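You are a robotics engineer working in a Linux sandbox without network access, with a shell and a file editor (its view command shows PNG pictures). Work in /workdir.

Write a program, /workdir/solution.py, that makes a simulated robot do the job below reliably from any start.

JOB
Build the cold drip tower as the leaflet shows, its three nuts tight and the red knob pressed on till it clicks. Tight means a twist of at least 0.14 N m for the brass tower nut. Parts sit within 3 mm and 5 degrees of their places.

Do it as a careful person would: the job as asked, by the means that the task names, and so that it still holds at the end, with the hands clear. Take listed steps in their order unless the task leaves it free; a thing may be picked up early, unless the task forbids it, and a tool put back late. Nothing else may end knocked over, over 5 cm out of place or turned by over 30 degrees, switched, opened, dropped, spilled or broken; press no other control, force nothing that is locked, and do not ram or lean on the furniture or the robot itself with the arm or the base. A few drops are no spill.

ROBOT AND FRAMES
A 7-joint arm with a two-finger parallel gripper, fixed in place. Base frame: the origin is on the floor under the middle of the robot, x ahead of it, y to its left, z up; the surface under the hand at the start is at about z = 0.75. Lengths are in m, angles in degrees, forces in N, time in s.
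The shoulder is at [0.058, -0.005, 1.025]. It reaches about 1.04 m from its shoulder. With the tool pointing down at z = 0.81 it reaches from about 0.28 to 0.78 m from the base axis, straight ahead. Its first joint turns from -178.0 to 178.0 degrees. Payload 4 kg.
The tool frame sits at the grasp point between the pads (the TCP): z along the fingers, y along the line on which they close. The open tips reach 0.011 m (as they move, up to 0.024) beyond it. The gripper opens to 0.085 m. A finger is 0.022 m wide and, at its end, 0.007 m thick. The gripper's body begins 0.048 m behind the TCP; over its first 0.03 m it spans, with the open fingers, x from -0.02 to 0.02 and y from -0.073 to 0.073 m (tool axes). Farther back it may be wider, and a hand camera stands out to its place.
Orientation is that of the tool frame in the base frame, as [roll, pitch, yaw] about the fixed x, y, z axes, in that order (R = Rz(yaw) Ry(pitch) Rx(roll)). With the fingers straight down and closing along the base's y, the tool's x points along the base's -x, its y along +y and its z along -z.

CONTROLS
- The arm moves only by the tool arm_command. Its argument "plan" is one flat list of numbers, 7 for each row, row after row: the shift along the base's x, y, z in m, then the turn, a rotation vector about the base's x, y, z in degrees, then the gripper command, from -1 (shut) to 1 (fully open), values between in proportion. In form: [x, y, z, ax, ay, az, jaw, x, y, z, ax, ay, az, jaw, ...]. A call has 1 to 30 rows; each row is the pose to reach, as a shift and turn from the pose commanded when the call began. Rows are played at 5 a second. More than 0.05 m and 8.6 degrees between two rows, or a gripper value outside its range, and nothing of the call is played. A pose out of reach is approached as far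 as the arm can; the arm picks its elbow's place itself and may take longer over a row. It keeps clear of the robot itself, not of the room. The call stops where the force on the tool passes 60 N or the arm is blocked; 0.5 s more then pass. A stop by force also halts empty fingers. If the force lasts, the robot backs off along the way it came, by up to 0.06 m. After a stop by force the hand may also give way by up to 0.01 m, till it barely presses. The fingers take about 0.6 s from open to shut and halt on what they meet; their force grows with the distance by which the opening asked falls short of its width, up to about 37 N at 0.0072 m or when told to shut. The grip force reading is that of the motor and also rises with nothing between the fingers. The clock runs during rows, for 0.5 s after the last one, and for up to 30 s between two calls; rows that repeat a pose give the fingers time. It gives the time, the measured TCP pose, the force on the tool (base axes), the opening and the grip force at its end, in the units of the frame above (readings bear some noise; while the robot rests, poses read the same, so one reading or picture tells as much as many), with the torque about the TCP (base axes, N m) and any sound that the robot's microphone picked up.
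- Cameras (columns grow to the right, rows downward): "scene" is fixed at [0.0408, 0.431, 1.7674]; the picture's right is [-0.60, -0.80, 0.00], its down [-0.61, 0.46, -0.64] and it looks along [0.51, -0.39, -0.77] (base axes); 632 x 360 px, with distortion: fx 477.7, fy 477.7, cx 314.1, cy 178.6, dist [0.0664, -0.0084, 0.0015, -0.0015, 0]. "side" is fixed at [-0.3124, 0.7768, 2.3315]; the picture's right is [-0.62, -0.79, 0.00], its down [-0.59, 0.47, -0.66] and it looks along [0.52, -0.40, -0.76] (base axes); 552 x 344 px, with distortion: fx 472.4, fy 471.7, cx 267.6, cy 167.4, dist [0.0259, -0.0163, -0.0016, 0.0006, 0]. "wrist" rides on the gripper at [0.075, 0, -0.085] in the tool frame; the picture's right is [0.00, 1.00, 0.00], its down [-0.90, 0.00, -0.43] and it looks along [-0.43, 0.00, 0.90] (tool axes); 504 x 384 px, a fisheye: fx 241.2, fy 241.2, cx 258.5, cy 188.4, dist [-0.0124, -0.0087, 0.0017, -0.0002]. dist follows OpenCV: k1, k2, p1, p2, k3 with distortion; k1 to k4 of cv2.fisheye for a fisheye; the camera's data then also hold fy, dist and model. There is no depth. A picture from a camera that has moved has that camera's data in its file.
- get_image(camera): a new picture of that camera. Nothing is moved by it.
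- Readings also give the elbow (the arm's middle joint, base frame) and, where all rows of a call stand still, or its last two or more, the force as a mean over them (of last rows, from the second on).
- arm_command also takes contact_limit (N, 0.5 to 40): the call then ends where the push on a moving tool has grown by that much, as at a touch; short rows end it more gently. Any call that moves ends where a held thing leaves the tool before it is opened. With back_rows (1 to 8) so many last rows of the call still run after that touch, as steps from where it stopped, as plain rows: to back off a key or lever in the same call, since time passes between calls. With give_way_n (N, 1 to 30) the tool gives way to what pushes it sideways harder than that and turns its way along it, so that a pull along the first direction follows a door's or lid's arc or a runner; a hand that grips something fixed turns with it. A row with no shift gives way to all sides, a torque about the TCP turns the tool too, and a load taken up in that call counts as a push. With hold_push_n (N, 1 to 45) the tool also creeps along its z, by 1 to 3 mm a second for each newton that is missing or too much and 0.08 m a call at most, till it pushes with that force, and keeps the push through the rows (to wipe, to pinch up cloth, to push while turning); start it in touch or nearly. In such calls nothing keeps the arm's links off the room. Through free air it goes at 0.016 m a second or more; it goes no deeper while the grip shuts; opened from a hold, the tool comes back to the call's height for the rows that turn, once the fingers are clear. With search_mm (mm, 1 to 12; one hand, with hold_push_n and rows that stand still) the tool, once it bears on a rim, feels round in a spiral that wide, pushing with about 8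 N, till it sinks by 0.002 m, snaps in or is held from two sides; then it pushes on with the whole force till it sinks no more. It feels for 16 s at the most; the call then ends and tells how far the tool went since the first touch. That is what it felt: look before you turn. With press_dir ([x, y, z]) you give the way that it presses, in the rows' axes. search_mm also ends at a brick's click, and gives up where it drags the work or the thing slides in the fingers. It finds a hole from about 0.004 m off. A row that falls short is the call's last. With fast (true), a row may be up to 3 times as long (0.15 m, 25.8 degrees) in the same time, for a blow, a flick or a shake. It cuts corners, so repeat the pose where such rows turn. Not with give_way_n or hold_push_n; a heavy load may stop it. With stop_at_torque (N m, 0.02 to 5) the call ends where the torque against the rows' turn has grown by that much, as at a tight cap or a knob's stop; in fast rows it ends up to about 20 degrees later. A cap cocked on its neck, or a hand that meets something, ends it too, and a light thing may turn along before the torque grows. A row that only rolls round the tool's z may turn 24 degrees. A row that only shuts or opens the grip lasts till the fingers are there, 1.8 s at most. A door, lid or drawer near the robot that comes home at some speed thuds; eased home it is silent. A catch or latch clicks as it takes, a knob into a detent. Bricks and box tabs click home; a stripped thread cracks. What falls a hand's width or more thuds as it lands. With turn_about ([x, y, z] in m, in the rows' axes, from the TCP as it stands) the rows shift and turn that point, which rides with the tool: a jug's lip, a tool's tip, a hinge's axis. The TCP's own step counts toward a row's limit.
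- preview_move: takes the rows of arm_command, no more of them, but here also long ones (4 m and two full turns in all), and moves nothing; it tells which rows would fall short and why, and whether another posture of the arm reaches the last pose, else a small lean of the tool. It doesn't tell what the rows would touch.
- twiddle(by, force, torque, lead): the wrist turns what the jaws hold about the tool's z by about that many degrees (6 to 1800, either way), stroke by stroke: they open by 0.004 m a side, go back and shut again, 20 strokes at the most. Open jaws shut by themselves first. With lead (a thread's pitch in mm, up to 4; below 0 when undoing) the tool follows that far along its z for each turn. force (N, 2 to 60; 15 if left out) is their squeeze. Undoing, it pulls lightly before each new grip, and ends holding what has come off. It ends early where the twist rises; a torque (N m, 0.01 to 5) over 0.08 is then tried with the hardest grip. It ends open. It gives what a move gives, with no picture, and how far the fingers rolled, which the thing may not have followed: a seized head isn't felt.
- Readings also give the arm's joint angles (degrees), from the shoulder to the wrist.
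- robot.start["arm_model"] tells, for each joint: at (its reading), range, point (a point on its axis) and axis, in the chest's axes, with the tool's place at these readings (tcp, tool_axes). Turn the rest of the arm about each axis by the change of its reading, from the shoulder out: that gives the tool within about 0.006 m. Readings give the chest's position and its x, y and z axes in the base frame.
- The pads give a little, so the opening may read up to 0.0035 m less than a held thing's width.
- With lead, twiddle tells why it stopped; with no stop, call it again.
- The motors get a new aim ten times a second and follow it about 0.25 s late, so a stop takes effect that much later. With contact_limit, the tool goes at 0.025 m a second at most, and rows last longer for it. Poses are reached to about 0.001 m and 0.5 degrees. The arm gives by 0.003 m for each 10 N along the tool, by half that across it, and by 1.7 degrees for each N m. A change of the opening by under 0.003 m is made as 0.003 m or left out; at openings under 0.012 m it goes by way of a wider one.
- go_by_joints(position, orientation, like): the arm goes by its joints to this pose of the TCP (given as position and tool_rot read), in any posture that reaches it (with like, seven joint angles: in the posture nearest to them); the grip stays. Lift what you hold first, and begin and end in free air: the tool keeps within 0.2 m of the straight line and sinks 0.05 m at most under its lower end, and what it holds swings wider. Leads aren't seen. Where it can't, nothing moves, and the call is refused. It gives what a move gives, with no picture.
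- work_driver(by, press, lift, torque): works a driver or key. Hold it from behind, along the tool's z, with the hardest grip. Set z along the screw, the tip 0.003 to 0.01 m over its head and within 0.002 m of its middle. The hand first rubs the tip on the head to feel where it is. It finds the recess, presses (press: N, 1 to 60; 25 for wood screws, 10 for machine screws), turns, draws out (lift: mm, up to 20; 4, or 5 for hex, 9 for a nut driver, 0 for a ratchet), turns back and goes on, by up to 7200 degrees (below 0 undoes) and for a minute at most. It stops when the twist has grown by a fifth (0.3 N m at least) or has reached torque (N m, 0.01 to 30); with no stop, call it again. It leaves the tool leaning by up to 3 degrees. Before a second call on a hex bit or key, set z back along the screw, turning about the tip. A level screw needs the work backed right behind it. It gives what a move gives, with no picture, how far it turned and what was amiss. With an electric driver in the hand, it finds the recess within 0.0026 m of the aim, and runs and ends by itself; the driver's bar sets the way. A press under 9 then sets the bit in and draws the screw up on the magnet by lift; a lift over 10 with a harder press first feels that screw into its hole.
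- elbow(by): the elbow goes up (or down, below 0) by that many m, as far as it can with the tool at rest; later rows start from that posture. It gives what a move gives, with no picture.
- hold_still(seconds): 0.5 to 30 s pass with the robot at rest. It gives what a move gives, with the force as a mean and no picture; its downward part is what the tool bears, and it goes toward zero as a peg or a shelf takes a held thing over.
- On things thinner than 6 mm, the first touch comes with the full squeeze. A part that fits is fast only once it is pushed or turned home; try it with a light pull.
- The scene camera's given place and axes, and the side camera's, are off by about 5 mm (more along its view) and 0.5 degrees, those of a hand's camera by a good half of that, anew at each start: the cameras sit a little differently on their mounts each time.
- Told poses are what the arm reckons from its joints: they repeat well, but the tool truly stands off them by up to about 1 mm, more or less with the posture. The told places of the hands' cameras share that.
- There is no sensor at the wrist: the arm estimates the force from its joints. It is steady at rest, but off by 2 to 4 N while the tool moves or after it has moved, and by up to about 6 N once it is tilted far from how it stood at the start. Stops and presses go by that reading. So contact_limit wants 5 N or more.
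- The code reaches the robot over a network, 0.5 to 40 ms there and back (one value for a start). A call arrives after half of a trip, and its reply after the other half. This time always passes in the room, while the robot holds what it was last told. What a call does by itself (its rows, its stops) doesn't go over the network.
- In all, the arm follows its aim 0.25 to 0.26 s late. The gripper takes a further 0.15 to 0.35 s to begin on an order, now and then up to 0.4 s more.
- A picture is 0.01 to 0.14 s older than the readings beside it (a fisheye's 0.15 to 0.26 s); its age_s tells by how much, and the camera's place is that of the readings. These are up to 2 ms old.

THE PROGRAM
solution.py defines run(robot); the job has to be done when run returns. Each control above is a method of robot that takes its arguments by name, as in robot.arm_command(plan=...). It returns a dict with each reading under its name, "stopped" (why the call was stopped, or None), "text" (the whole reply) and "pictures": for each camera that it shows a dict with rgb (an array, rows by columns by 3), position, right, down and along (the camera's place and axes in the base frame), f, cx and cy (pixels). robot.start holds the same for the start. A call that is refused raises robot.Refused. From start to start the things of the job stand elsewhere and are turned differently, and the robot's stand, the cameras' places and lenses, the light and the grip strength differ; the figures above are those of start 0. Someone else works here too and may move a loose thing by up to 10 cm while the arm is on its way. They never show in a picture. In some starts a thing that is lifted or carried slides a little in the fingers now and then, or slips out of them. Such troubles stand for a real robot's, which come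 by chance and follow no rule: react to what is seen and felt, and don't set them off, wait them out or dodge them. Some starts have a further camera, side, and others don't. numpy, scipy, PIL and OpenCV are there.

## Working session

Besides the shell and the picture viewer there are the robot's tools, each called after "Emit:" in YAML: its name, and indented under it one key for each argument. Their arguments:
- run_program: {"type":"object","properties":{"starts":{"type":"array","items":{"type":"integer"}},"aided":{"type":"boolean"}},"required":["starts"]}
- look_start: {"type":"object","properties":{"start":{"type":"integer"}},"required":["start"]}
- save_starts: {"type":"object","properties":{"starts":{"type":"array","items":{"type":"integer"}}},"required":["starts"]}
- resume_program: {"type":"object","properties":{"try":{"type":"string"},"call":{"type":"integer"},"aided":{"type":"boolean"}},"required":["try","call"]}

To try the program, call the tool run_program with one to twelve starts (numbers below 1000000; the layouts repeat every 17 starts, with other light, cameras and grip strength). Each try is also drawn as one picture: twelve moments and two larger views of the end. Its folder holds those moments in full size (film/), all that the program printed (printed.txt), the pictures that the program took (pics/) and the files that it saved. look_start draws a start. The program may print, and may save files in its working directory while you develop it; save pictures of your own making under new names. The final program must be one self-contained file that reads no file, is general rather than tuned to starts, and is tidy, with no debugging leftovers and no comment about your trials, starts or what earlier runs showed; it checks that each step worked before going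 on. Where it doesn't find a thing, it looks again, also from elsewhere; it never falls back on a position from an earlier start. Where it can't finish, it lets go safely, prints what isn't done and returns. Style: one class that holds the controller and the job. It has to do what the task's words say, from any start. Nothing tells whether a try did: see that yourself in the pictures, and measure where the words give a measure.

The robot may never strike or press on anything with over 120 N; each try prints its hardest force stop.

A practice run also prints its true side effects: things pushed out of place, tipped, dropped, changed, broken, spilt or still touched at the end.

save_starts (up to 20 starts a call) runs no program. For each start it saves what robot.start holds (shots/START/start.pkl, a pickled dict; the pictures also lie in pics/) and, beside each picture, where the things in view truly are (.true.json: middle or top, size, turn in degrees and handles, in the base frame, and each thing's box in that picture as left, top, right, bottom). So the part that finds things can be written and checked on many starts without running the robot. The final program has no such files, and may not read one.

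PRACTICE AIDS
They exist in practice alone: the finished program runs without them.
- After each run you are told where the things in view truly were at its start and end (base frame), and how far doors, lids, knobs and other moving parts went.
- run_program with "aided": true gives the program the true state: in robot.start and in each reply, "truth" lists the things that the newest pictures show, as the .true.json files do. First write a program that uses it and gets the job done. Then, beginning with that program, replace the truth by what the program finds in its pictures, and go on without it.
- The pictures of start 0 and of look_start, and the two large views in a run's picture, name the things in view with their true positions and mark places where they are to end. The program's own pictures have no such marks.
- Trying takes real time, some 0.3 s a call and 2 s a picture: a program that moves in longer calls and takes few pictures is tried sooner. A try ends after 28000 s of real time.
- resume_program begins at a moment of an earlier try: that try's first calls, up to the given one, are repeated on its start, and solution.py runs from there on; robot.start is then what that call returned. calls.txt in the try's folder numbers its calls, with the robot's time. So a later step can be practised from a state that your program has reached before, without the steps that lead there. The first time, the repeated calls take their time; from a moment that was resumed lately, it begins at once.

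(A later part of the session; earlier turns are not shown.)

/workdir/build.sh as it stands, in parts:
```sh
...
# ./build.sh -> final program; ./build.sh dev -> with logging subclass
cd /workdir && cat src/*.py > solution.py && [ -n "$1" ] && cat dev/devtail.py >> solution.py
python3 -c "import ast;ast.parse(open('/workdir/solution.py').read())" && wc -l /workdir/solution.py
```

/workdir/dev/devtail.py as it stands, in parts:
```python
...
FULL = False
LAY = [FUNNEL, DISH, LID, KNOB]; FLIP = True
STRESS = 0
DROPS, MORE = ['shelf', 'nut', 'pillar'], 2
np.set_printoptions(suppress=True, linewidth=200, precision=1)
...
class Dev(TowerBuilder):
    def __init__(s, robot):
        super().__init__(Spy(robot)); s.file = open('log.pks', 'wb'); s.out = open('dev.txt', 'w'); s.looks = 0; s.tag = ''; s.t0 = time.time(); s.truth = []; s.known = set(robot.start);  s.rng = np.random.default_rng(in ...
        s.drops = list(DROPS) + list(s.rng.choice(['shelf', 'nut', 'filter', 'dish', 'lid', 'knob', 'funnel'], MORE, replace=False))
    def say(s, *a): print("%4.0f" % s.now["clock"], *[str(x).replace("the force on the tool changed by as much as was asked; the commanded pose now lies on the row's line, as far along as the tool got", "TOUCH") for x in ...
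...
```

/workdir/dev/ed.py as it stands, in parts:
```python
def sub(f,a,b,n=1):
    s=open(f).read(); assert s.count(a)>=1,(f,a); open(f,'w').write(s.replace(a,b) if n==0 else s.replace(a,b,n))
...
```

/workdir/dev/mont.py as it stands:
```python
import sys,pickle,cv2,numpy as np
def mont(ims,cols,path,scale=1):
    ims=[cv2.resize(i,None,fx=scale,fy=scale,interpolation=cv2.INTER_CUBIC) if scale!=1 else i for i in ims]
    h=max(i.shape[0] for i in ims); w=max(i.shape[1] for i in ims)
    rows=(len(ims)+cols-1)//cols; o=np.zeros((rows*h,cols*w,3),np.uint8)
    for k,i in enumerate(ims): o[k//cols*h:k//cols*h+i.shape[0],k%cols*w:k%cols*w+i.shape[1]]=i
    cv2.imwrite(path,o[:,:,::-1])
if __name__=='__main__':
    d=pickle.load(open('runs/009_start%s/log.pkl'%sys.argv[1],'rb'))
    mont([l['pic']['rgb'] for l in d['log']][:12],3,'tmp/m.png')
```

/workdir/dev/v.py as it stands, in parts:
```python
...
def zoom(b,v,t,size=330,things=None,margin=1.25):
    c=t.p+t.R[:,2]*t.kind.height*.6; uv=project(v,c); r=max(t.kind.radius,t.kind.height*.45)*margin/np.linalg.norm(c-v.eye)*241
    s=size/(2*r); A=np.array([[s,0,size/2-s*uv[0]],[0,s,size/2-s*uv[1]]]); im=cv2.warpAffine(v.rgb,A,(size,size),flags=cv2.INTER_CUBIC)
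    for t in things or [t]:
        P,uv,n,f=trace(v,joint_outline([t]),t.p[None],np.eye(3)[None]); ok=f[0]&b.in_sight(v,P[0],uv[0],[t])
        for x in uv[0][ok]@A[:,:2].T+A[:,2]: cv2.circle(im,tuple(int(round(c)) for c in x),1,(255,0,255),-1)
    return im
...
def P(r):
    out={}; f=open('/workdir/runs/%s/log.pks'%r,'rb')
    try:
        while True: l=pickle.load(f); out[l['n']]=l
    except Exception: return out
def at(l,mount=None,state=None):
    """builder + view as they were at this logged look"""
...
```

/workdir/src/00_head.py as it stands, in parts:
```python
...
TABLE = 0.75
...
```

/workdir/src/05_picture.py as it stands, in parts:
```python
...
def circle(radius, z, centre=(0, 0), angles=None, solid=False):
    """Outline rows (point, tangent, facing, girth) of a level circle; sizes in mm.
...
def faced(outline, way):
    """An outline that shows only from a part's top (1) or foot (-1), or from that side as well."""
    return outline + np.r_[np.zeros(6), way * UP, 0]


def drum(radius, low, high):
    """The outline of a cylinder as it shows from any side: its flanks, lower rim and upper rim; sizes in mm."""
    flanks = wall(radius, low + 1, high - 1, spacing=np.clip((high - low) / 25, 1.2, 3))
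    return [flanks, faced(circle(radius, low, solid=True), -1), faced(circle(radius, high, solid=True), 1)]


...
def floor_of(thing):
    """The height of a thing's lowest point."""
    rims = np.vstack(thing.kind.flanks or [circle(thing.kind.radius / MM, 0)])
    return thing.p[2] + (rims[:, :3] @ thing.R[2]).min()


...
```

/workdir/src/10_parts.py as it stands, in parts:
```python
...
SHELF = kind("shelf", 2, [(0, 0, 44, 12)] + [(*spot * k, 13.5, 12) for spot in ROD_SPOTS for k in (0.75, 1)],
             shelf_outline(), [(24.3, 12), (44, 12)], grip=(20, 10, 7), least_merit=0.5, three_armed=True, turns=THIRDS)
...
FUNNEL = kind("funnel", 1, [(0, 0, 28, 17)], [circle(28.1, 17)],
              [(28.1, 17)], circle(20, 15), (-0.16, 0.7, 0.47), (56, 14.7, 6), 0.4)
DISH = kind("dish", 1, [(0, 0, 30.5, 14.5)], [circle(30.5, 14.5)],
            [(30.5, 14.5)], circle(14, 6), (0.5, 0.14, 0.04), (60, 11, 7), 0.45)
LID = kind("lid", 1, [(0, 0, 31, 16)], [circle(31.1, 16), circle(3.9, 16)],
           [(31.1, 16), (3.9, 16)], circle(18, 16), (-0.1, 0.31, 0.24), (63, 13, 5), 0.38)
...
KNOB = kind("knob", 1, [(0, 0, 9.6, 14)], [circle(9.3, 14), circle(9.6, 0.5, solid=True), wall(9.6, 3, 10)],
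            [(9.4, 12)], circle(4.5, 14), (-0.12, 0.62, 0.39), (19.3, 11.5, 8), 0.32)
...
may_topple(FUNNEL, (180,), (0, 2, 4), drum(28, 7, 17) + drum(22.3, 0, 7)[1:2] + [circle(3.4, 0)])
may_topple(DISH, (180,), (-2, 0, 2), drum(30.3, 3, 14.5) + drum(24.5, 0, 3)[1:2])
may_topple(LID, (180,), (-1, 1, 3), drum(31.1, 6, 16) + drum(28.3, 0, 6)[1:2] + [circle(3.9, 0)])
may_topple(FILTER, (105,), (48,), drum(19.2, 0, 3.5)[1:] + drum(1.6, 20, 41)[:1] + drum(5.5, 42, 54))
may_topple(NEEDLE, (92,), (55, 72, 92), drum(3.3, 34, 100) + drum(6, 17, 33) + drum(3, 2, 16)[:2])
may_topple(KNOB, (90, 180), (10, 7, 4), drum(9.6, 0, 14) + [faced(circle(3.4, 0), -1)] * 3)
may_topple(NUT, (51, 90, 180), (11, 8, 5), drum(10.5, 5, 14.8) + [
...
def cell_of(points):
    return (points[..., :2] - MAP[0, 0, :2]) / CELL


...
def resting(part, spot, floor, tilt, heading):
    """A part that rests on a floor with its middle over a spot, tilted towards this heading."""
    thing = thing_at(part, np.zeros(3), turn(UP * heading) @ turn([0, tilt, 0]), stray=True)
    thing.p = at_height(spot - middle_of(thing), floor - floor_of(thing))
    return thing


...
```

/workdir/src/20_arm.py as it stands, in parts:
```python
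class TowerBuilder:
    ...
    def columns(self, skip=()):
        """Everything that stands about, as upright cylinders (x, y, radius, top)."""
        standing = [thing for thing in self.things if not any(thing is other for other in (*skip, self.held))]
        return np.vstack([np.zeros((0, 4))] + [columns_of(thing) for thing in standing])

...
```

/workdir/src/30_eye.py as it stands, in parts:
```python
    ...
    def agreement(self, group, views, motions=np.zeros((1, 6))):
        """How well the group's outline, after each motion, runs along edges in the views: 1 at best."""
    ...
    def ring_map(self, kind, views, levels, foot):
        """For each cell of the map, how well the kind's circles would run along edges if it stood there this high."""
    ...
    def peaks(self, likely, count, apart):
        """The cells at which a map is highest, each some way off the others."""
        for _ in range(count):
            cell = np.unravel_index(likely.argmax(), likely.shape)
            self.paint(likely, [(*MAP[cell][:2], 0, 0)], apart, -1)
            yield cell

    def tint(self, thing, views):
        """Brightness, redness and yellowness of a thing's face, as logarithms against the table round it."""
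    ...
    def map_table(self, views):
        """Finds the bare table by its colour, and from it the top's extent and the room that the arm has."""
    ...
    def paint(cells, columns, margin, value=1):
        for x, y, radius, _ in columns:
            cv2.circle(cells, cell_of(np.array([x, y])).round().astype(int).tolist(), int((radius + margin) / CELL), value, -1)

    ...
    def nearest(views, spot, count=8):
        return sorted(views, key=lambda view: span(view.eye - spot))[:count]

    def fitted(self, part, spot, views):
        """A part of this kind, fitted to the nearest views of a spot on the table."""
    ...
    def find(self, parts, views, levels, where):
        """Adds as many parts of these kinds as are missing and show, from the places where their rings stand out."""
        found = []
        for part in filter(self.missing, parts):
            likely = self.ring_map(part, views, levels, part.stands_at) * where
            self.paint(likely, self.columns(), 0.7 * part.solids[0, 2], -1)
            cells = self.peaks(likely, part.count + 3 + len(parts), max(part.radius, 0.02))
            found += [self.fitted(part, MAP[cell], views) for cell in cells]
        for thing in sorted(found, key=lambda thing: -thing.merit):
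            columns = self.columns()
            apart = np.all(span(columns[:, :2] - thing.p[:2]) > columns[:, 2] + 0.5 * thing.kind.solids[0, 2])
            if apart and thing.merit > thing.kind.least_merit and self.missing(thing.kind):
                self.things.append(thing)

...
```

```bash
cd /workdir && cat > dev/t62.py <<'E'
exec(open('/workdir/dev/v.py').read())
lg=P('035_start1'); b,v=at(lg[20]); k=[t for t in b.things if t.kind is KNOB][0]; print(k.p)
import re
txt=open('/workdir/runs/035_start1/dev.txt').read()
ims=[]
for m in list(re.finditer(r'SURVEY from #(\d+)',txt))[:6]:
    n=int(m[1]); views=[at(lg[i])[1] for i in range(n,n+14)]; b,_=at(lg[n+13]); b.things=[t for t in at(lg[20])[0].things if t.kind is not KNOB]
    t=b.fitted(KNOB,k.p,views); near=b.nearest(views,k.p)
    lk=b.ring_map(KNOB,views,{},TABLE); c=cell_of(k.p).round().astype(int); b.map_table(views); lk*=b.top; b.paint(lk,b.columns(),0.7*.0096,-1); val=lk[c[1]-2:c[1]+3,c[0]-2:c[0]+3].max()
    print(n,'merit %.2f agree %.2f'%(t.merit,b.agreement([t],near)[0]),b.tint(t,near),KNOB.tint,'ring %.2f'%val,'top',b.top[c[1],c[0]],[round(float(lk0),2) for lk0 in (lambda l:[l[c] for c in b.peaks(l.copy(),8,.02)])(lk)])
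    ims.append(zoom(b,near[0],t,200,margin=6))
cv2.imwrite('/workdir/tmp/a.png',np.hstack(ims)[...,::-1])
E
python3 dev/t62.py
```

```text
[ 0.31 -0.57  0.75]
1 merit 0.46 agree 0.54 [-0.15  0.44  0.29] (-0.12, 0.62, 0.39) ring 0.50 top 1 [0.59, 0.52, 0.5, 0.5, 0.5, 0.49, 0.49, 0.44]
22 merit 0.52 agree 0.58 [-0.06  0.46  0.29] (-0.12, 0.62, 0.39) ring 0.57 top 1 [0.66, 0.62, 0.57, 0.53, 0.44, 0.43, 0.43, 0.43]
45 merit 0.45 agree 0.56 [-0.06  0.43  0.28] (-0.12, 0.62, 0.39) ring 0.51 top 1 [0.63, 0.6, 0.6, 0.51, 0.51, 0.49, 0.47, 0.47]
65 merit 0.43 agree 0.57 [-0.06  0.41  0.25] (-0.12, 0.62, 0.39) ring 0.51 top 1 [0.66, 0.61, 0.57, 0.53, 0.52, 0.51, 0.49, 0.47]
110 merit 0.51 agree 0.58 [-0.06  0.46  0.31] (-0.12, 0.62, 0.39) ring 0.55 top 1 [0.57, 0.55, 0.55, 0.52, 0.46, 0.44, 0.43, 0.41]
133 merit 0.47 agree 0.55 [-0.08  0.45  0.29] (-0.12, 0.62, 0.39) ring 0.49 top 1 [0.65, 0.63, 0.55, 0.53, 0.53, 0.51, 0.49, 0.48]
```

```bash
cd /workdir && python3 - <<'E'
exec(open('dev/ed.py').read())
f='src/10_parts.py'
sub(f,'drum(30.3, 3, 14.5) + drum(24.5, 0, 3)[1:2])','drum(30.3, 3, 14.5) + [circle(2.6, 0)] * 3)')
sub(f,'drum(28.3, 0, 6)[1:2] + [circle(3.9, 0)])','drum(28.3, 0, 6)[1:2] + [circle(6.3, 0)])')
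sub(f,'[faced(circle(3.4, 0), -1)] * 3','[faced(circle(4.1, 0), -1)] * 3')
sub('src/30_eye.py','part.count + 3 + len(parts)','sum(other.count for other in parts) + 7')
sub('dev/devtail.py',"LAY = [FUNNEL, DISH, LID, KNOB]; FLIP = True","LAY = []; FLIP = True")
sub('dev/devtail.py',"DROPS, MORE = ['shelf', 'nut', 'pillar'], 2","DROPS, MORE = ['nut'], 3")
sub('dev/devtail.py',"['shelf', 'nut', 'filter', 'dish', 'lid', 'knob', 'funnel']","['shelf', 'shelf', 'pillar', 'filter', 'dish', 'lid', 'knob', 'funnel', 'needle', 'carafe', 'amber glass', 'blue glass']")
E
python3 - <<'E'
import sys; sys.path.insert(0,'/workdir/dev')
exec(open('/workdir/dev/v.py').read())
print(SHELF.tilts, [ (k.name, round(floor_of(resting(k,np.zeros(3),TABLE,65,0)),4), resting(k,np.zeros(3),TABLE,65,0).p) for k in (DISH,LID,FUNNEL)])
E
./build.sh dev
```

```text
() [('dish', np.float64(0.75), array([-0.01,  0.  ,  0.78])), ('lid', np.float64(0.75), array([-0.01,  0.  ,  0.78])), ('funnel', np.float64(0.75), array([-0.01,  0.  ,  0.77]))]
1846 /workdir/solution.py
```

Emit:
run_program:
  starts: [2,3,5,8,13,14]
  aided: true

```text
start 2: the program ran to its end; ended at 3281 s after 2358 calls; force stops 0; side effects: none; picture: runs/036_start2/film.png
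truly, at the start (base frame, m): tower base middle [0.747, 0.028, 0.877], turned -111.0 degrees; wooden pillar middle [0.487, 0.226, 0.81], turned -75.0 degrees; wooden pillar middle [0.537, 0.24, 0.81], turned -75.0 degrees; wooden pillar middle [0.5, 0.178, 0.81], turned -75.0 degrees; ring shelf middle [0.589, 0.352, 0.756], turned 4.0 degrees; wooden pillar middle [0.55, 0.191, 0.81], turned -75.0 degrees; wooden pillar middle [0.513, 0.13, 0.81], turned -75.0 degrees; wooden pillar middle [0.563, 0.143, 0.81], turned -75.0 degrees; ring shelf middle [0.833, 0.229, 0.756], turned 171.0 degrees; banded carafe middle [0.425, -0.127, 0.785], turned -85.0 degrees; carafe funnel middle [0.567, -0.035, 0.758], turned 65.0 degrees; amber grounds glass middle [0.722, -0.182, 0.781], turned 13.0 degrees; steel filter middle [0.454, -0.377, 0.777], turned -158.0 degrees; spreader dish middle [0.461, -0.462, 0.757], turned 90.0 degrees; blue water glass middle [0.674, -0.452, 0.789], turned -4.0 degrees; valve needle middle [0.55, 0.09, 0.812], turned -75.0 degrees
truly, at the end (base frame, m): tower base middle [0.629, -0.039, 0.877], turned -125.0 degrees; wooden pillar middle [0.68, -0.075, 0.816], turned -19.0 degrees; wooden pillar middle [0.573, -0.064, 0.928], turned -106.0 degrees; wooden pillar middle [0.635, 0.023, 0.816], turned -81.0 degrees; ring shelf middle [0.631, -0.023, 0.872], turned -5.0 degrees; wooden pillar middle [0.634, 0.024, 0.928], turned -112.0 degrees; wooden pillar middle [0.573, -0.065, 0.816], turned -25.0 degrees; wooden pillar middle [0.68, -0.075, 0.928], turned -118.0 degrees; ring shelf middle [0.615, -0.045, 0.984], turned 115.0 degrees; banded carafe middle [0.63, -0.038, 0.801], turned -80.0 degrees; carafe funnel middle [0.631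, -0.037, 0.837], turned 99.0 degrees; amber grounds glass middle [0.63, -0.038, 0.895], turned 127.0 degrees; steel filter middle [0.629, -0.037, 0.895], turned -86.0 degrees; spreader dish middle [0.631, -0.038, 0.93], turned 104.0 degrees; blue water glass middle [0.63, -0.038, 1.009], turned -9.0 degrees; valve needle middle [0.588, 0.035, 0.769], turned 178.0 degrees
Mishap: dropped on purpose
Mishap: the funnel is not where it was seen
Mishap: dropped on purpose
Mishap: dropped on purpose
Mishap: dropped on purpose
Mishap: stopped in row 2: the held thing left the tool; the commanded pose is now the measured one
Mishap: the fingers did not close on the needle
Mishap: the hand met something on its way
Mishap: the needle that fell is not to be seen
Mishap: the needle that fell is not to be seen
Mishap: the needle that fell is not to be seen
Mishap: the needle that fell is not to be seen
Mishap: the needle that fell is not to be seen
Mishap: the needle that fell is not to be seen
Not done: the needle is not in; the lid is not in; the knob is not in

start 3: the program ran to its end; ended at 2280 s after 1755 calls; force stops 0; side effects: drip nut0 on the floor; picture: runs/036_start3/film.png
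truly, at the start (base frame, m): tower base middle [0.478, -0.418, 0.877], turned -127.0 degrees; wooden pillar middle [0.569, -0.108, 0.81], turned -172.0 degrees; wooden pillar middle [0.576, -0.159, 0.81], turned -172.0 degrees; wooden pillar middle [0.519, -0.114, 0.81], turned -172.0 degrees; ring shelf middle [0.808, -0.222, 0.756], turned -49.0 degrees; wooden pillar middle [0.526, -0.166, 0.81], turned -172.0 degrees; wooden pillar middle [0.47, -0.121, 0.81], turned -172.0 degrees; wooden pillar middle [0.477, -0.173, 0.81], turned -172.0 degrees; ring shelf middle [0.686, -0.351, 0.756], turned 118.0 degrees; banded carafe middle [0.31, -0.245, 0.785], turned 167.0 degrees; carafe funnel middle [0.221, -0.337, 0.758], turned 75.0 degrees; amber grounds glass middle [0.237, -0.584, 0.781], turned 2.0 degrees; steel filter middle [0.322, -0.627, 0.777], turned 22.0 degrees; spreader dish middle [0.155, -0.636, 0.757], turned -134.0 degrees; blue water glass middle [0.188, -0.818, 0.789], turned 36.0 degrees; valve needle middle [0.426, -0.153, 0.812], turned -172.0 degrees
truly, at the end (base frame, m): tower base middle [0.478, -0.384, 0.877], turned -121.0 degrees; wooden pillar middle [0.478, -0.322, 0.816], turned -175.0 degrees; wooden pillar middle [0.424, -0.414, 0.928], turned 156.0 degrees; wooden pillar middle [0.423, -0.414, 0.816], turned -133.0 degrees; ring shelf middle [0.492, -0.392, 0.984], turned -121.0 degrees; wooden pillar middle [0.531, -0.416, 0.928], turned 160.0 degrees; wooden pillar middle [0.531, -0.416, 0.816], turned 137.0 degrees; wooden pillar middle [0.478, -0.321, 0.928], turned 132.0 degrees; ring shelf middle [0.479, -0.369, 0.872], turned -1.0 degrees; banded carafe middle [0.48, -0.385, 0.801], turned 71.0 degrees; carafe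 funnel middle [0.479, -0.384, 0.837], turned 92.0 degrees; amber grounds glass middle [0.479, -0.385, 0.895], turned 41.0 degrees; steel filter middle [0.48, -0.385, 0.895], turned 55.0 degrees; spreader dish middle [0.48, -0.385, 0.93], turned -94.0 degrees; blue water glass middle [0.188, -0.818, 0.789], turned 36.0 degrees; valve needle middle [0.425, -0.153, 0.812], turned -172.0 degrees
Mishap: the carafe is not where it was seen
Mishap: dropped on purpose
Mishap: dropped on purpose
Mishap: dropped on purpose
Mishap: dropped on purpose
Mishap: the nut that fell is not to be seen
Mishap: the nut that fell is not to be seen
Mishap: the nut that fell is not to be seen
Mishap: the nut that fell is not to be seen
Mishap: the nut that fell is not to be seen
Mishap: the nut that fell is not to be seen
Mishap: the nut that fell is not to be seen
Mishap: the nut that fell is not to be seen
Not done: the nut is not in; the nut is not in; the nut is not in; the blue glass is not in; the needle is not in; the lid is not in; the knob is not in

start 5: the program ran to its end; ended at 2826 s after 2129 calls; force stops 0; side effects: none; picture: runs/036_start5/film.png
truly, at the start (base frame, m): tower base middle [0.414, -0.426, 0.877], turned 52.0 degrees; wooden pillar middle [0.54, -0.136, 0.81], turned -129.0 degrees; wooden pillar middle [0.58, -0.169, 0.81], turned -129.0 degrees; wooden pillar middle [0.508, -0.175, 0.81], turned -129.0 degrees; ring shelf middle [0.733, -0.22, 0.756], turned -42.0 degrees; wooden pillar middle [0.549, -0.207, 0.81], turned -129.0 degrees; wooden pillar middle [0.477, -0.213, 0.81], turned -129.0 degrees; wooden pillar middle [0.517, -0.246, 0.81], turned -129.0 degrees; ring shelf middle [0.659, -0.419, 0.756], turned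 -133.0 degrees; banded carafe middle [0.266, -0.485, 0.785], turned 23.0 degrees; carafe funnel middle [0.204, -0.742, 0.758], turned 161.0 degrees; amber grounds glass middle [0.195, -0.616, 0.781], turned 6.0 degrees; steel filter middle [0.048, -0.533, 0.777], turned -138.0 degrees; spreader dish middle [0.342, -0.614, 0.757], turned -4.0 degrees; blue water glass middle [0.111, -0.848, 0.789], turned 102.0 degrees; valve needle middle [0.467, -0.267, 0.812], turned -129.0 degrees
truly, at the end (base frame, m): tower base middle [0.414, -0.426, 0.877], turned 52.0 degrees; wooden pillar middle [0.406, -0.487, 0.816], turned -101.0 degrees; wooden pillar middle [0.365, -0.388, 0.816], turned -111.0 degrees; wooden pillar middle [0.472, -0.402, 0.816], turned -144.0 degrees; ring shelf middle [0.428, -0.42, 0.872], turned -67.0 degrees; wooden pillar middle [0.471, -0.403, 0.928], turned -112.0 degrees; wooden pillar middle [0.405, -0.488, 0.928], turned -120.0 degrees; wooden pillar middle [0.365, -0.388, 0.928], turned -107.0 degrees; ring shelf middle [0.429, -0.42, 0.984], turned -68.0 degrees; banded carafe middle [0.416, -0.426, 0.801], turned 50.0 degrees; carafe funnel middle [0.416, -0.425, 0.837], turned -179.0 degrees; amber grounds glass middle [0.414, -0.427, 0.895], turned -56.0 degrees; steel filter middle [0.414, -0.427, 0.895], turned 140.0 degrees; spreader dish middle [0.414, -0.427, 0.93], turned 58.0 degrees; blue water glass middle [0.415, -0.426, 1.009], turned 134.0 degrees; valve needle middle [0.423, -0.218, 0.763], turned -112.0 degrees
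Mishap: dropped on purpose
Mishap: dropped on purpose
Mishap: dropped on purpose
Mishap: dropped on purpose
Mishap: the needle that fell is not to be seen
Mishap: the needle that fell is not to be seen
Mishap: the needle that fell is not to be seen
Mishap: the needle that fell is not to be seen
Mishap: the needle that fell is not to be seen
Mishap: the needle that fell is not to be seen
Mishap: the needle that fell is not to be seen
Mishap: the needle that fell is not to be seen
Not done: the needle is not in; the lid is not in; the knob is not in

start 8: the program ran to its end; ended at 2246 s after 1811 calls; force stops 0; side effects: none; picture: runs/036_start8/film.png
truly, at the start (base frame, m): tower base middle [0.597, -0.026, 0.877], turned -84.0 degrees; wooden pillar middle [0.562, 0.275, 0.81], turned -98.0 degrees; wooden pillar middle [0.614, 0.268, 0.81], turned -98.0 degrees; wooden pillar middle [0.556, 0.226, 0.81], turned -98.0 degrees; ring shelf middle [0.413, 0.264, 0.756], turned 87.0 degrees; wooden pillar middle [0.607, 0.219, 0.81], turned -98.0 degrees; wooden pillar middle [0.549, 0.176, 0.81], turned -98.0 degrees; wooden pillar middle [0.601, 0.169, 0.81], turned -98.0 degrees; ring shelf middle [0.836, 0.227, 0.756], turned -138.0 degrees; banded carafe middle [0.428, -0.016, 0.785], turned 106.0 degrees; carafe funnel middle [0.587, -0.293, 0.758], turned 178.0 degrees; amber grounds glass middle [0.35, -0.319, 0.781], turned 64.0 degrees; steel filter middle [0.47, -0.162, 0.777], turned 177.0 degrees; spreader dish middle [0.561, -0.452, 0.757], turned -3.0 degrees; blue water glass middle [0.715, -0.212, 0.789], turned 13.0 degrees; valve needle middle [0.568, 0.125, 0.812], turned -98.0 degrees
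truly, at the end (base frame, m): tower base middle [0.597, -0.026, 0.877], turned -84.0 degrees; wooden pillar middle [0.561, 0.024, 0.816], turned -146.0 degrees; wooden pillar middle [0.658, -0.019, 0.928], turned -68.0 degrees; wooden pillar middle [0.571, -0.084, 0.816], turned -156.0 degrees; ring shelf middle [0.588, -0.014, 0.872], turned 36.0 degrees; wooden pillar middle [0.571, -0.083, 0.928], turned -78.0 degrees; wooden pillar middle [0.658, -0.02, 0.816], turned -173.0 degrees; wooden pillar middle [0.56, 0.024, 0.928], turned -68.0 degrees; ring shelf middle [0.612, -0.024, 0.984], turned -84.0 degrees; banded carafe middle [0.598, -0.025, 0.801], turned 52.0 degrees; carafe funnel middle [0.598, -0.024, 0.837], turned -86.0 degrees; amber grounds glass middle [0.598, -0.027, 0.895], turned 115.0 degrees; steel filter middle [0.598, -0.027, 0.895], turned -130.0 degrees; spreader dish middle [0.598, -0.027, 0.93], turned 88.0 degrees; blue water glass middle [0.598, -0.026, 1.009], turned 29.0 degrees; valve needle middle [0.597, 0.062, 0.756], turned 71.0 degrees
Mishap: dropped on purpose
Mishap: the filter is not between the fingers
Mishap: dropped on purpose
Mishap: dropped on purpose
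Mishap: the fingers did not close on the needle
Mishap: the fingers did not close on the needle
Mishap: the fingers did not close on the needle
Mishap: the fingers did not close on the needle
Mishap: the fingers did not close on the needle
Mishap: the fingers did not close on the needle
Mishap: the fingers did not close on the needle
Mishap: the needle does not stand where it was put
Not done: the needle is not in; the lid is not in; the knob is not in

start 13: the program ran to its end; ended at 2382 s after 1868 calls; force stops 0; side effects: none; picture: runs/036_start13/film.png
truly, at the start (base frame, m): tower base middle [0.487, -0.002, 0.877], turned 0.0 degrees; wooden pillar middle [0.423, 0.268, 0.81], turned -78.0 degrees; wooden pillar middle [0.474, 0.279, 0.81], turned -78.0 degrees; wooden pillar middle [0.433, 0.219, 0.81], turned -78.0 degrees; ring shelf middle [0.398, 0.429, 0.756], turned -98.0 degrees; wooden pillar middle [0.484, 0.23, 0.81], turned -78.0 degrees; wooden pillar middle [0.443, 0.17, 0.81], turned -78.0 degrees; wooden pillar middle [0.494, 0.181, 0.81], turned -78.0 degrees; ring shelf middle [0.792, 0.229, 0.756], turned 21.0 degrees; banded carafe middle [0.731, -0.12, 0.785], turned -57.0 degrees; carafe funnel middle [0.564, -0.205, 0.758], turned -97.0 degrees; amber grounds glass middle [0.466, -0.27, 0.781], turned 125.0 degrees; steel filter middle [0.554, -0.483, 0.777], turned 108.0 degrees; spreader dish middle [0.573, -0.344, 0.757], turned 30.0 degrees; blue water glass middle [0.696, -0.427, 0.789], turned -74.0 degrees; valve needle middle [0.479, 0.129, 0.812], turned -78.0 degrees
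truly, at the end (base frame, m): tower base middle [0.487, -0.002, 0.877], turned 0.0 degrees; wooden pillar middle [0.541, -0.033, 0.816], turned -20.0 degrees; wooden pillar middle [0.433, -0.032, 0.816], turned -132.0 degrees; wooden pillar middle [0.487, 0.06, 0.816], turned -99.0 degrees; ring shelf middle [0.5, -0.009, 0.872], turned -120.0 degrees; wooden pillar middle [0.487, 0.06, 0.928], turned -58.0 degrees; wooden pillar middle [0.54, -0.033, 0.928], turned -73.0 degrees; wooden pillar middle [0.433, -0.033, 0.928], turned -58.0 degrees; ring shelf middle [0.487, 0.014, 0.984], turned 0.0 degrees; banded carafe middle [0.488, 0.0, 0.801], turned 147.0 degrees; carafe funnel middle [0.487, 0.0, 0.837], turned -95.0 degrees; amber grounds glass middle [0.487, -0.001, 0.895], turned 90.0 degrees; steel filter middle [0.487, 0.0, 0.895], turned 138.0 degrees; spreader dish middle [0.488, -0.001, 0.93], turned 74.0 degrees; blue water glass middle [0.696, -0.427, 0.789], turned -74.0 degrees; valve needle middle [0.479, 0.128, 0.812], turned -79.0 degrees
Mishap: dropped on purpose
Mishap: dropped on purpose
Mishap: dropped on purpose
Mishap: stopped in row 6: the held thing left the tool; the commanded pose is now the measured one
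Mishap: stopped in row 9: the held thing left the tool; the commanded pose is now the measured one
Mishap: the nut that fell is not to be seen
Mishap: the nut that fell is not to be seen
Mishap: the nut that fell is not to be seen
Mishap: the nut that fell is not to be seen
Mishap: the nut that fell is not to be seen
Mishap: the nut that fell is not to be seen
Not done: the nut is not in; the nut is not in; the nut is not in; the blue glass is not in; the needle is not in; the lid is not in; the knob is not in

start 14: the program ran to its end; ended at 1832 s after 1496 calls; force stops 0; side effects: none; picture: runs/036_start14/film.png
truly, at the start (base frame, m): tower base middle [0.474, -0.409, 0.877], turned -136.0 degrees; wooden pillar middle [0.635, -0.116, 0.81], turned -155.0 degrees; wooden pillar middle [0.657, -0.164, 0.81], turned -155.0 degrees; wooden pillar middle [0.59, -0.137, 0.81], turned -155.0 degrees; ring shelf middle [0.758, -0.004, 0.756], turned 148.0 degrees; wooden pillar middle [0.611, -0.184, 0.81], turned -155.0 degrees; wooden pillar middle [0.544, -0.158, 0.81], turned -155.0 degrees; wooden pillar middle [0.566, -0.205, 0.81], turned -155.0 degrees; ring shelf middle [0.825, -0.363, 0.756], turned -94.0 degrees; banded carafe middle [0.391, -0.229, 0.785], turned 154.0 degrees; carafe funnel middle [0.377, -0.531, 0.758], turned -155.0 degrees; amber grounds glass middle [0.32, -0.291, 0.781], turned -26.0 degrees; steel filter middle [0.188, -0.602, 0.777], turned 33.0 degrees; spreader dish middle [0.199, -0.429, 0.757], turned -47.0 degrees; blue water glass middle [0.283, -0.637, 0.789], turned -168.0 degrees; valve needle middle [0.511, -0.202, 0.812], turned -155.0 degrees
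truly, at the end (base frame, m): tower base middle [0.476, -0.407, 0.877], turned -138.0 degrees; wooden pillar middle [0.415, -0.42, 0.816], turned 125.0 degrees; wooden pillar middle [0.416, -0.42, 0.928], turned 170.0 degrees; wooden pillar middle [0.495, -0.349, 0.816], turned 138.0 degrees; ring shelf middle [0.482, -0.393, 0.872], turned -18.0 degrees; wooden pillar middle [0.495, -0.349, 0.928], turned 170.0 degrees; wooden pillar middle [0.517, -0.453, 0.816], turned 122.0 degrees; wooden pillar middle [0.518, -0.454, 0.928], turned 176.0 degrees; ring shelf middle [0.487, -0.419, 0.984], turned -138.0 degrees; banded carafe middle [0.478, -0.408, 0.801], turned -156.0 degrees; carafe funnel middle [0.478, -0.408, 0.837], turned -124.0 degrees; amber grounds glass middle [0.478, -0.408, 0.895], turned -71.0 degrees; steel filter middle [0.479, -0.409, 0.895], turned 161.0 degrees; spreader dish middle [0.479, -0.409, 0.93], turned -25.0 degrees; blue water glass middle [0.478, -0.407, 1.009], turned 130.0 degrees; valve needle middle [0.478, -0.408, 1.024], turned -129.0 degrees
Mishap: dropped on purpose
Mishap: dropped on purpose
Mishap: stopped in row 6: the held thing left the tool; the commanded pose is now the measured one
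Mishap: stopped in row 16: the held thing left the tool; the commanded pose is now the measured one
Mishap: dropped on purpose
Mishap: dropped on purpose
Mishap: stopped in row 5: the held thing left the tool; the commanded pose is now the measured one
The tower is built.
```

```bash
cd /workdir; for s in 2 5 8; do python3 dev/rec.py 036_start$s | sed -n '/DROP needle/,$p' | cut -c1-420 | head -14; echo; done
```

```text
1241 DROP needle [466 -268 989] 
1299 FALLEN ('needle', ([467, -269, 989])) #208 | LOOKFOR [needle] [432 -224] #208 | needle -0.12 t0 -0.15 t12 0.05 t79 0.24 t92 0.28 t102 | LOOKFOR [needle] [450 -284] #211 | needle -0.20 t0 -0.13 t15 -0.07 t92 -0.09 t92 -0.26 t0 -0.10 t11 -0.12 | LOOKFOR [needle] [466 -268] #214 | needle -0.18 t0 -0.14 t9 -0.19 t0 -0.10 t3 0.03 t92 0.24 t102 | LOOKFOR [needle] [402 -300] #217 | needle -0.09 t0 -0.04 t92 0.04 t92 | 
1514 FALLEN ('needle', ([467, -269, 989])) #237 | LOOKFOR [needle] [432 -224] #237 | needle 0.06 t0 0.10 t5 -0.07 t75 0.25 t92 0.28 t101 | LOOKFOR [needle] [450 -284] #240 | needle -0.21 t0 -0.14 t17 -0.09 t92 -0.10 t93 -0.25 t0 -0.11 t7 -0.16  | LOOKFOR [needle] [466 -268] #243 | needle -0.16 t0 -0.14 t11 -0.08 t92 -0.20 t0 -0.13 t3 0.05 t92 0.17 t9 | LOOKFOR [needle] [402 -300] #246 | needle -0.26 t0 -0.15 t6 -0.13
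1704 FALLEN ('needle', ([467, -269, 989])) #266 | LOOKFOR [needle] [432 -224] #266 | needle 0.20 t0 -0.09 t0 -0.10 t8 0.25 t92 0.29 t102 | LOOKFOR [needle] [450 -284] #269 | needle -0.21 t0 -0.14 t15 0.05 t92 -0.01 t96 -0.25 t0 -0.07 t5 -0.10 t | LOOKFOR [needle] [466 -268] #272 | needle -0.19 t0 0.04 t15 -0.07 t92 -0.19 t0 -0.17 t23 0.09 t92 0.25 t1 | LOOKFOR [needle] [402 -300] #275 | needle -0.01 t0 -0.08 t92 -0.1
1888 FALLEN ('needle', ([467, -269, 989])) #294 | LOOKFOR [needle] [432 -224] #294 | needle 0.20 t0 -0.07 t74 0.25 t92 0.27 t102 | LOOKFOR [needle] [450 -284] #297 | needle -0.21 t0 -0.13 t15 -0.02 t92 -0.22 t84 -0.25 t0 -0.09 t16 -0.16 | LOOKFOR [needle] [466 -268] #300 | needle -0.17 t0 -0.24 t18 -0.06 t92 -0.18 t0 -0.15 t9 0.06 t92 0.16 t9 | LOOKFOR [needle] [402 -300] #303 | needle -0.07 t0 -0.15 t92 0.04 t92 -0.
2103 FALLEN ('needle', ([467, -269, 989])) #323 | LOOKFOR [needle] [432 -224] #323 | needle 0.20 t0 -0.02 t78 0.25 t92 0.28 t101 | LOOKFOR [needle] [450 -284] #326 | needle -0.20 t0 -0.13 t15 -0.06 t92 -0.08 t92 -0.25 t0 -0.15 t5 -0.10  | LOOKFOR [needle] [466 -268] #329 | needle -0.17 t0 -0.24 t12 -0.19 t0 -0.15 t16 0.11 t92 0.25 t102 | LOOKFOR [needle] [402 -300] #332 | needle -0.06 t0 -0.15 t92 0.05 t92 | LOOKFOR 
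2293 FALLEN ('needle', ([467, -269, 989])) #351 | LOOKFOR [needle] [432 -224] #351 | needle 0.21 t0 -0.02 t76 0.24 t92 0.28 t101 | LOOKFOR [needle] [450 -284] #354 | needle -0.05 t0 -0.11 t6 -0.04 t92 -0.02 t90 -0.11 t0 -0.08 t15 -0.12  | LOOKFOR [needle] [466 -268] #357 | needle -0.19 t0 -0.19 t14 -0.20 t0 -0.27 t15 0.04 t92 0.23 t102 | LOOKFOR [needle] [402 -300] #360 | needle -0.06 t0 -0.13 t92 0.07 t92 | LOOKFOR 
2480 FALLEN ('needle', ([467, -269, 989])) #380 | LOOKFOR [needle] [432 -224] #380 | needle 0.20 t0 0.08 t79 0.24 t92 0.27 t101 | LOOKFOR [needle] [450 -284] #383 | needle -0.01 t0 -0.05 t7 0.06 t92 -0.15 t92 -0.26 t0 -0.10 t6 -0.17 t9 | LOOKFOR [needle] [466 -268] #386 | needle -0.18 t0 -0.30 t13 -0.20 t0 0.12 t17 0.03 t92 0.26 t102 | LOOKFOR [needle] [402 -300] #389 | needle -0.10 t0 -0.06 t92 -0.19 t91 0.04 t92 -0
2695 FALLEN ('needle', ([467, -269, 989])) #409 | LOOKFOR [needle] [432 -224] #409 | needle 0.20 t0 -0.05 t67 0.24 t92 0.27 t101 | LOOKFOR [needle] [450 -284] #412 | needle -0.04 t0 -0.03 t5 -0.07 t92 -0.02 t84 -0.02 t0 0.12 t16 -0.13 t | LOOKFOR [needle] [466 -268] #415 | needle -0.19 t0 -0.25 t11 -0.19 t0 -0.24 t15 0.09 t92 0.25 t102 | LOOKFOR [needle] [402 -300] #418 | needle -0.09 t0 -0.04 t92 -0.13 t93 -0.02 t92
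2826 END real 2478

1120 DROP needle [565 123 856] 
1175 FALLEN ('needle', ([564, 123, 856])) #194 | LOOKFOR [needle] [628 122] #194 | needle -0.25 t0 0.42 t92 | => needle 0.42 [654 154 755] tilt 92 TRUE-EST [31 -115 0.6] tilt 93 | NOTE restage needle tilt 92 
1198 PICK needle [662 104] lean -6 | MISHAP the fingers did not close on the needle 
1274 FALLEN ('needle', ([668, 105, 757])) #213 | LOOKFOR [needle] [660 154] #213 | needle -0.18 t0 0.26 t92 | LOOKFOR [needle] [632 128] #216 | needle -0.31 t0 0.41 t92 | => needle 0.41 [658 155 755] tilt 92 TRUE-EST [27 -116 0.6] tilt 93 | NOTE restage needle tilt 92 
1323 PICK needle [667 106] lean -6 | MISHAP the fingers did not close on the needle 
1399 FALLEN ('needle', ([673, 108, 757])) #235 | LOOKFOR [needle] [663 157] #235 | needle -0.20 t0 0.28 t92 | LOOKFOR [needle] [634 132] #238 | needle -0.23 t0 0.32 t92 | LOOKFOR [needle] [632 182] #241 | needle -0.42 t0 0.28 t92 -0.12 t0 -0.24 t5 | NOTE restage needle tilt 92 
1512 PICK needle [671 107] lean -6 | MISHAP the fingers did not close on the needle 
1583 FALLEN ('needle', ([677, 111, 757])) #262 | LOOKFOR [needle] [666 159] #262 | needle -0.19 t0 0.45 t92 | => needle 0.45 [664 160 755] tilt 92 TRUE-EST [21 -121 0.6] tilt 93 | NOTE restage needle tilt 92 
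1609 PICK needle [675 111] lean -6 | MISHAP the fingers did not close on the needle 
1687 FALLEN ('needle', ([672, 110, 757])) #281 | LOOKFOR [needle] [666 159] #281 | needle -0.13 t0 0.45 t92 | => needle 0.45 [670 162 755] tilt 92 TRUE-EST [16 -123 0.6] tilt 93 | NOTE restage needle tilt 92 
1713 PICK needle [681 113] lean -6 | MISHAP the fingers did not close on the needle 
1785 FALLEN ('needle', ([689, 116, 757])) #299 | LOOKFOR [needle] [676 164] #299 | needle -0.21 t0 0.44 t92 | => needle 0.44 [674 165 755] tilt 92 TRUE-EST [11 -126 0.6] tilt 93 | NOTE restage needle tilt 92 
1809 PICK needle [688 117] lean -6 | MISHAP the fingers did not close on the needle 
1883 FALLEN ('needle', ([695, 119, 757])) #318 | LOOKFOR [needle] [681 166] #318 | needle -0.19 t0 0.44 t92 | => needle 0.44 [679 167 755] tilt 92 TRUE-EST [6.5 -128 0.6] tilt 93 | NOTE restage needle tilt 92 
```

```bash
cd /workdir && python3 dev/rec.py 036_start13 | sed -n '/PICK dish/,$p' | cut -c1-420 | head -24; python3 dev/rec.py 036_start14 | grep -E 'MISHAP|FALLEN|DROP' | cut -c1-330;  python3 dev/rec.py 036_start3 | grep -E 'DROP'
```

```text
638 PICK dish [573 -343] lean 0 
658 DROP dish [573 -343 990] 
723 FALLEN ('dish', ([573, -343, 991])) #103 
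723 PICK dish [573 -341] lean 0 
769 PICK pillar [443 170] lean 25 | HOP False [1.6 0.6 112] | HOP True [3.1 -0.6 105] 
845 PICK pillar [484 230] lean 25 
882 PICK pillar [494 181] lean 25 
920 PICK shelf [797 215 ] lean 15 
952 PICK nut [349 -109] lean 0 
970 DROP nut [349 -109 842] 
1030 FALLEN ('nut', ([349, -109, 842])) #151 
1030 PICK nut [349 -108] lean 0 | MISHAP stopped in row 6: the held thing left the tool 
1103 FALLEN ('nut', ([349, -110, 990])) #168 | LOOKFOR [nut] [346 -5.7] #168 | nut 0.64 t0 0.46 t51 0.32 t90 0.73 t180 | => nut 0.73 [345 -5.7 757] tilt 180 | NOTE restage nut tilt 180 
1129 PICK nut [345 -5.7] lean -45 | NOTE restaged True tilt 90 [406 -254 760] | LOOKFOR [nut] [400 -250] #177 | nut 0.33 t0 0.35 t51 0.46 t90 0.38 t180 | => nut 0.46 [399 -250 760] tilt 90 | NOTE restage nut tilt 90 
1197 PICK nut [405 -254] lean -25 | NOTE restaged True tilt 0 [403 -253 750 ] | LOOKFOR [nut] [403 -253] #186 | nut 0.79 t0 0.46 t51 0.36 t90 0.58 t180 | => nut 0.79 [405 -253 757] tilt 0.0 
1264 PICK nut [405 -253] lean 0 | MISHAP stopped in row 9: the held thing left the tool 
1344 FALLEN ('nut', ([498, -146, 972])) #207 | LOOKFOR [nut] [366 -240] #207 | nut -0.28 t0 -0.22 t51 -0.29 t90 -0.18 t180 | LOOKFOR [nut] [372 -410] #210 | nut -0.20 t0 -0.18 t51 -0.21 t90 -0.11 t180 | LOOKFOR [nut] [498 -146] #213 | nut -0.16 t0 -0.11 t51 -0.19 t90 -0.16 t180 | LOOKFOR [nut] [416 -346] #216 | nut -0.26 t0 -0.04 t51 -0.14 t90 -0.07 t180 | LOOKFOR [nut] [346 -286] #219 | nut -0.30 t0 -0.05 t51 -0.28 
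1524 FALLEN ('nut', ([498, -146, 972])) #236 | LOOKFOR [nut] [366 -240] #236 | nut -0.29 t0 -0.23 t51 -0.26 t90 -0.18 t180 | LOOKFOR [nut] [372 -410] #239 | nut -0.21 t0 -0.18 t51 -0.17 t90 -0.10 t180 | LOOKFOR [nut] [498 -146] #242 | nut -0.14 t0 -0.10 t51 -0.24 t90 -0.16 t180 | LOOKFOR [nut] [416 -346] #245 | nut -0.28 t0 -0.05 t51 -0.28 t90 -0.06 t180 | LOOKFOR [nut] [346 -286] #248 | nut -0.30 t0 -0.00 t51 -0.26 
1700 FALLEN ('nut', ([498, -146, 972])) #264 | LOOKFOR [nut] [366 -238] #264 | nut -0.30 t0 -0.20 t51 -0.27 t90 -0.19 t180 | LOOKFOR [nut] [372 -410] #267 | nut -0.23 t0 -0.15 t51 -0.19 t90 -0.08 t180 | LOOKFOR [nut] [498 -146] #270 | nut -0.28 t0 -0.09 t51 -0.18 t90 -0.16 t180 | LOOKFOR [nut] [416 -346] #273 | nut -0.26 t0 -0.04 t51 -0.13 t90 -0.06 t180 | LOOKFOR [nut] [348 -286] #276 | nut -0.30 t0 0.00 t51 -0.26 t
1891 FALLEN ('nut', ([498, -146, 972])) #293 | LOOKFOR [nut] [366 -240] #293 | nut -0.32 t0 -0.24 t51 -0.25 t90 -0.17 t180 | LOOKFOR [nut] [370 -408] #296 | nut -0.22 t0 -0.17 t51 -0.22 t90 -0.10 t180 | LOOKFOR [nut] [498 -146] #299 | nut -0.27 t0 -0.08 t51 -0.18 t90 -0.16 t180 | LOOKFOR [nut] [416 -346] #302 | nut -0.27 t0 -0.13 t51 -0.10 t90 -0.14 t180 | LOOKFOR [nut] [346 -286] #305 | nut -0.30 t0 -0.02 t51 -0.27 
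2064 FALLEN ('nut', ([498, -146, 972])) #321 | LOOKFOR [nut] [366 -238] #321 | nut -0.31 t0 -0.22 t51 -0.26 t90 -0.19 t180 | LOOKFOR [nut] [372 -410] #324 | nut -0.23 t0 -0.16 t51 -0.21 t90 -0.09 t180 | LOOKFOR [nut] [498 -146] #327 | nut -0.17 t0 -0.10 t51 -0.17 t90 -0.06 t180 | LOOKFOR [nut] [416 -346] #330 | nut -0.25 t0 -0.06 t51 -0.08 t90 -0.07 t180 | LOOKFOR [nut] [348 -286] #333 | nut -0.30 t0 -0.04 t51 -0.25 
2244 FALLEN ('nut', ([498, -146, 972])) #350 | LOOKFOR [nut] [366 -240] #350 | nut -0.19 t0 -0.23 t51 -0.25 t90 -0.18 t180 | LOOKFOR [nut] [370 -408] #353 | nut -0.24 t0 -0.13 t51 -0.22 t90 -0.12 t180 | LOOKFOR [nut] [498 -146] #356 | nut -0.28 t0 -0.11 t51 -0.17 t90 -0.15 t180 | LOOKFOR [nut] [416 -346] #359 | nut -0.24 t0 -0.06 t51 -0.13 t90 -0.08 t180 | LOOKFOR [nut] [346 -286] #362 | nut -0.31 t0 -0.00 t51 -0.30 
2382 END real 2618
155 DROP funnel [377 -531 992] 
209 FALLEN ('funnel', ([378, -532, 993])) #41 | LOOKFOR [funnel] [348 -528] #41 | funnel 0.92 t0 0.59 t180 | => funnel 0.92 [347 -528 758] tilt 0.0 TRUE-EST [-0.7 -0.5 -0.5] tilt 0 
588 DROP filter [369 -521 971] 
642 FALLEN ('filter', ([370, -521, 970])) #97 | LOOKFOR [filter] [362 -560] #97 | filter 0.12 t0 0.60 t105 | => filter 0.60 [383 -582 762] tilt 105 TRUE-EST [-0.4 0.1 -0.5] tilt 105 | NOTE restage filter tilt 105 
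720 PICK filter [141 -599] lean -23 | MISHAP stopped in row 6: the held thing left the tool 
812 FALLEN ('filter', ([129, -610, 931])) #124 | LOOKFOR [filter] [124 -632] #124 | filter 0.06 t0 0.70 t105 | => filter 0.70 [147 -622 762] tilt 105 TRUE-EST [-0.7 -0.4 -0.5] tilt 105 | NOTE restage filter tilt 105 
890 PICK filter [93 -561 ] lean -33 | MISHAP stopped in row 16: the held thing left the tool 
980 FALLEN ('filter', ([80, -542, 799])) #150 | LOOKFOR [filter] [97 -519] #150 | filter 0.79 t0 0.19 t105 | => filter 0.79 [97 -519 777 ] tilt 0.0 TRUE-EST [-1.1 0.7 0. ] tilt 0 
1277 DROP nut [614 -281 862 ] 
1343 FALLEN ('nut', ([614, -281, 862])) #207 | LOOKFOR [nut] [625 -288] #207 | nut 0.84 t0 0.55 t51 0.36 t90 0.71 t180 | => nut 0.84 [625 -288 757] tilt 0.0 
1497 DROP blue glass [259 -683 1003] 
1560 FALLEN ('blue glass', ([260, -683, 1003])) #246 | LOOKFOR [blue glass] [350 -522] #246 | blue glass 0.09 t0 0.69 t90 | => blue glass 0.69 [370 -541 781] tilt 90 TRUE-EST [-1.1 -0.3 0.3] tilt 90 | NOTE restage blue glass tilt 90 
1691 PICK lid [246 -342] lean 10 | MISHAP stopped in row 5: the held thing left the tool 
1757 FALLEN ('lid', ([246, -342, 929])) #284 
293 DROP funnel [220 -337 869] 
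650 DROP shelf [598 -322 1081] 
830 DROP filter [424 -526 923] 
1223 DROP nut [303 -485 990] 
```

```bash
cd /workdir && ls runs/036_start13 | head -30; cat dev/t56.py | head -40; grep -E "changed" runs/036_start13/dev.txt | tail -3; sed -n '/1264 PICK/,/SURVEY/p' runs/036_start13/dev.txt | cut -c1-200
```

```text
calls.txt
dev.txt
fallen102.pkl
fallen150.pkl
fallen167.pkl
fallen206.pkl
fallen235.pkl
fallen263.pkl
fallen292.pkl
fallen320.pkl
fallen34.pkl
fallen349.pkl
film
film.png
log.pks
pics
printed.txt
solution.py
exec(open('/workdir/dev/v.py').read())
ims=[]
for run,n in zip(sys.argv[1::2],sys.argv[2::2]):
    d=pickle.load(open('runs/%s/fallen%s.pkl'%(run,n),'rb')); lg=lambda x: np.log(np.float32(x)+12)
    ch=np.min([np.linalg.norm(lg(d['overview'])-lg(o),axis=2) for o in (d['first'],*d['before'])],0)
    ims.append(np.hstack([d['overview'],np.repeat(np.uint8(np.clip(ch*700,0,255))[...,None],3,2)]))
w=max(i.shape[1] for i in ims); ims=[np.pad(i,((0,0),(0,w-i.shape[1]),(0,0))) for i in ims]
cv2.imwrite('tmp/a.png',cv2.resize(np.vstack(ims),None,fx=1.2,fy=1.2,interpolation=cv2.INTER_CUBIC)[...,::-1])
1891       changed [ 366. -240.] [ 370. -408.] [ 416. -346.] [ 346. -286.]
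2064       changed [ 366. -238.] [ 372. -410.] [ 416. -346.] [ 348. -286.]
2244       changed [ 366. -240.] [ 370. -408.] [ 416. -346.] [ 346. -286.]
1264 PICK nut [ 405.1 -253.4] lean 0 gap 12.0 [-37.  33.  -0. 108.   0.  39.   1.] real 1435 call 987
1273    #189 confirm nut 1 agree 0.75 moved [-0.2 -0.1] -0.0 
1276    #190 confirm nut 1 agree 0.70 moved [-0.2  0.2] -0.0 
1280       gripped  traced 29 grip-plan [-0.1  0.2  0.6]
1281       #192 lifted agree 0.47 
1283       > heard: thud | stopped in row 9: the held thing left the tool | 'thud' foot [ 498.3 -146.2  971.9] F [-0.9 -1.4 -2. ] w0.0
1283 MISHAP stopped in row 9: the held thing left the tool; the commanded pose is now the measured one
1284       > heard: thud | 'thud' foot [ 498.4 -146.1  971.8] F [-0.6 -1.6 -2.1] w0.0
1286 SURVEY from #193
```

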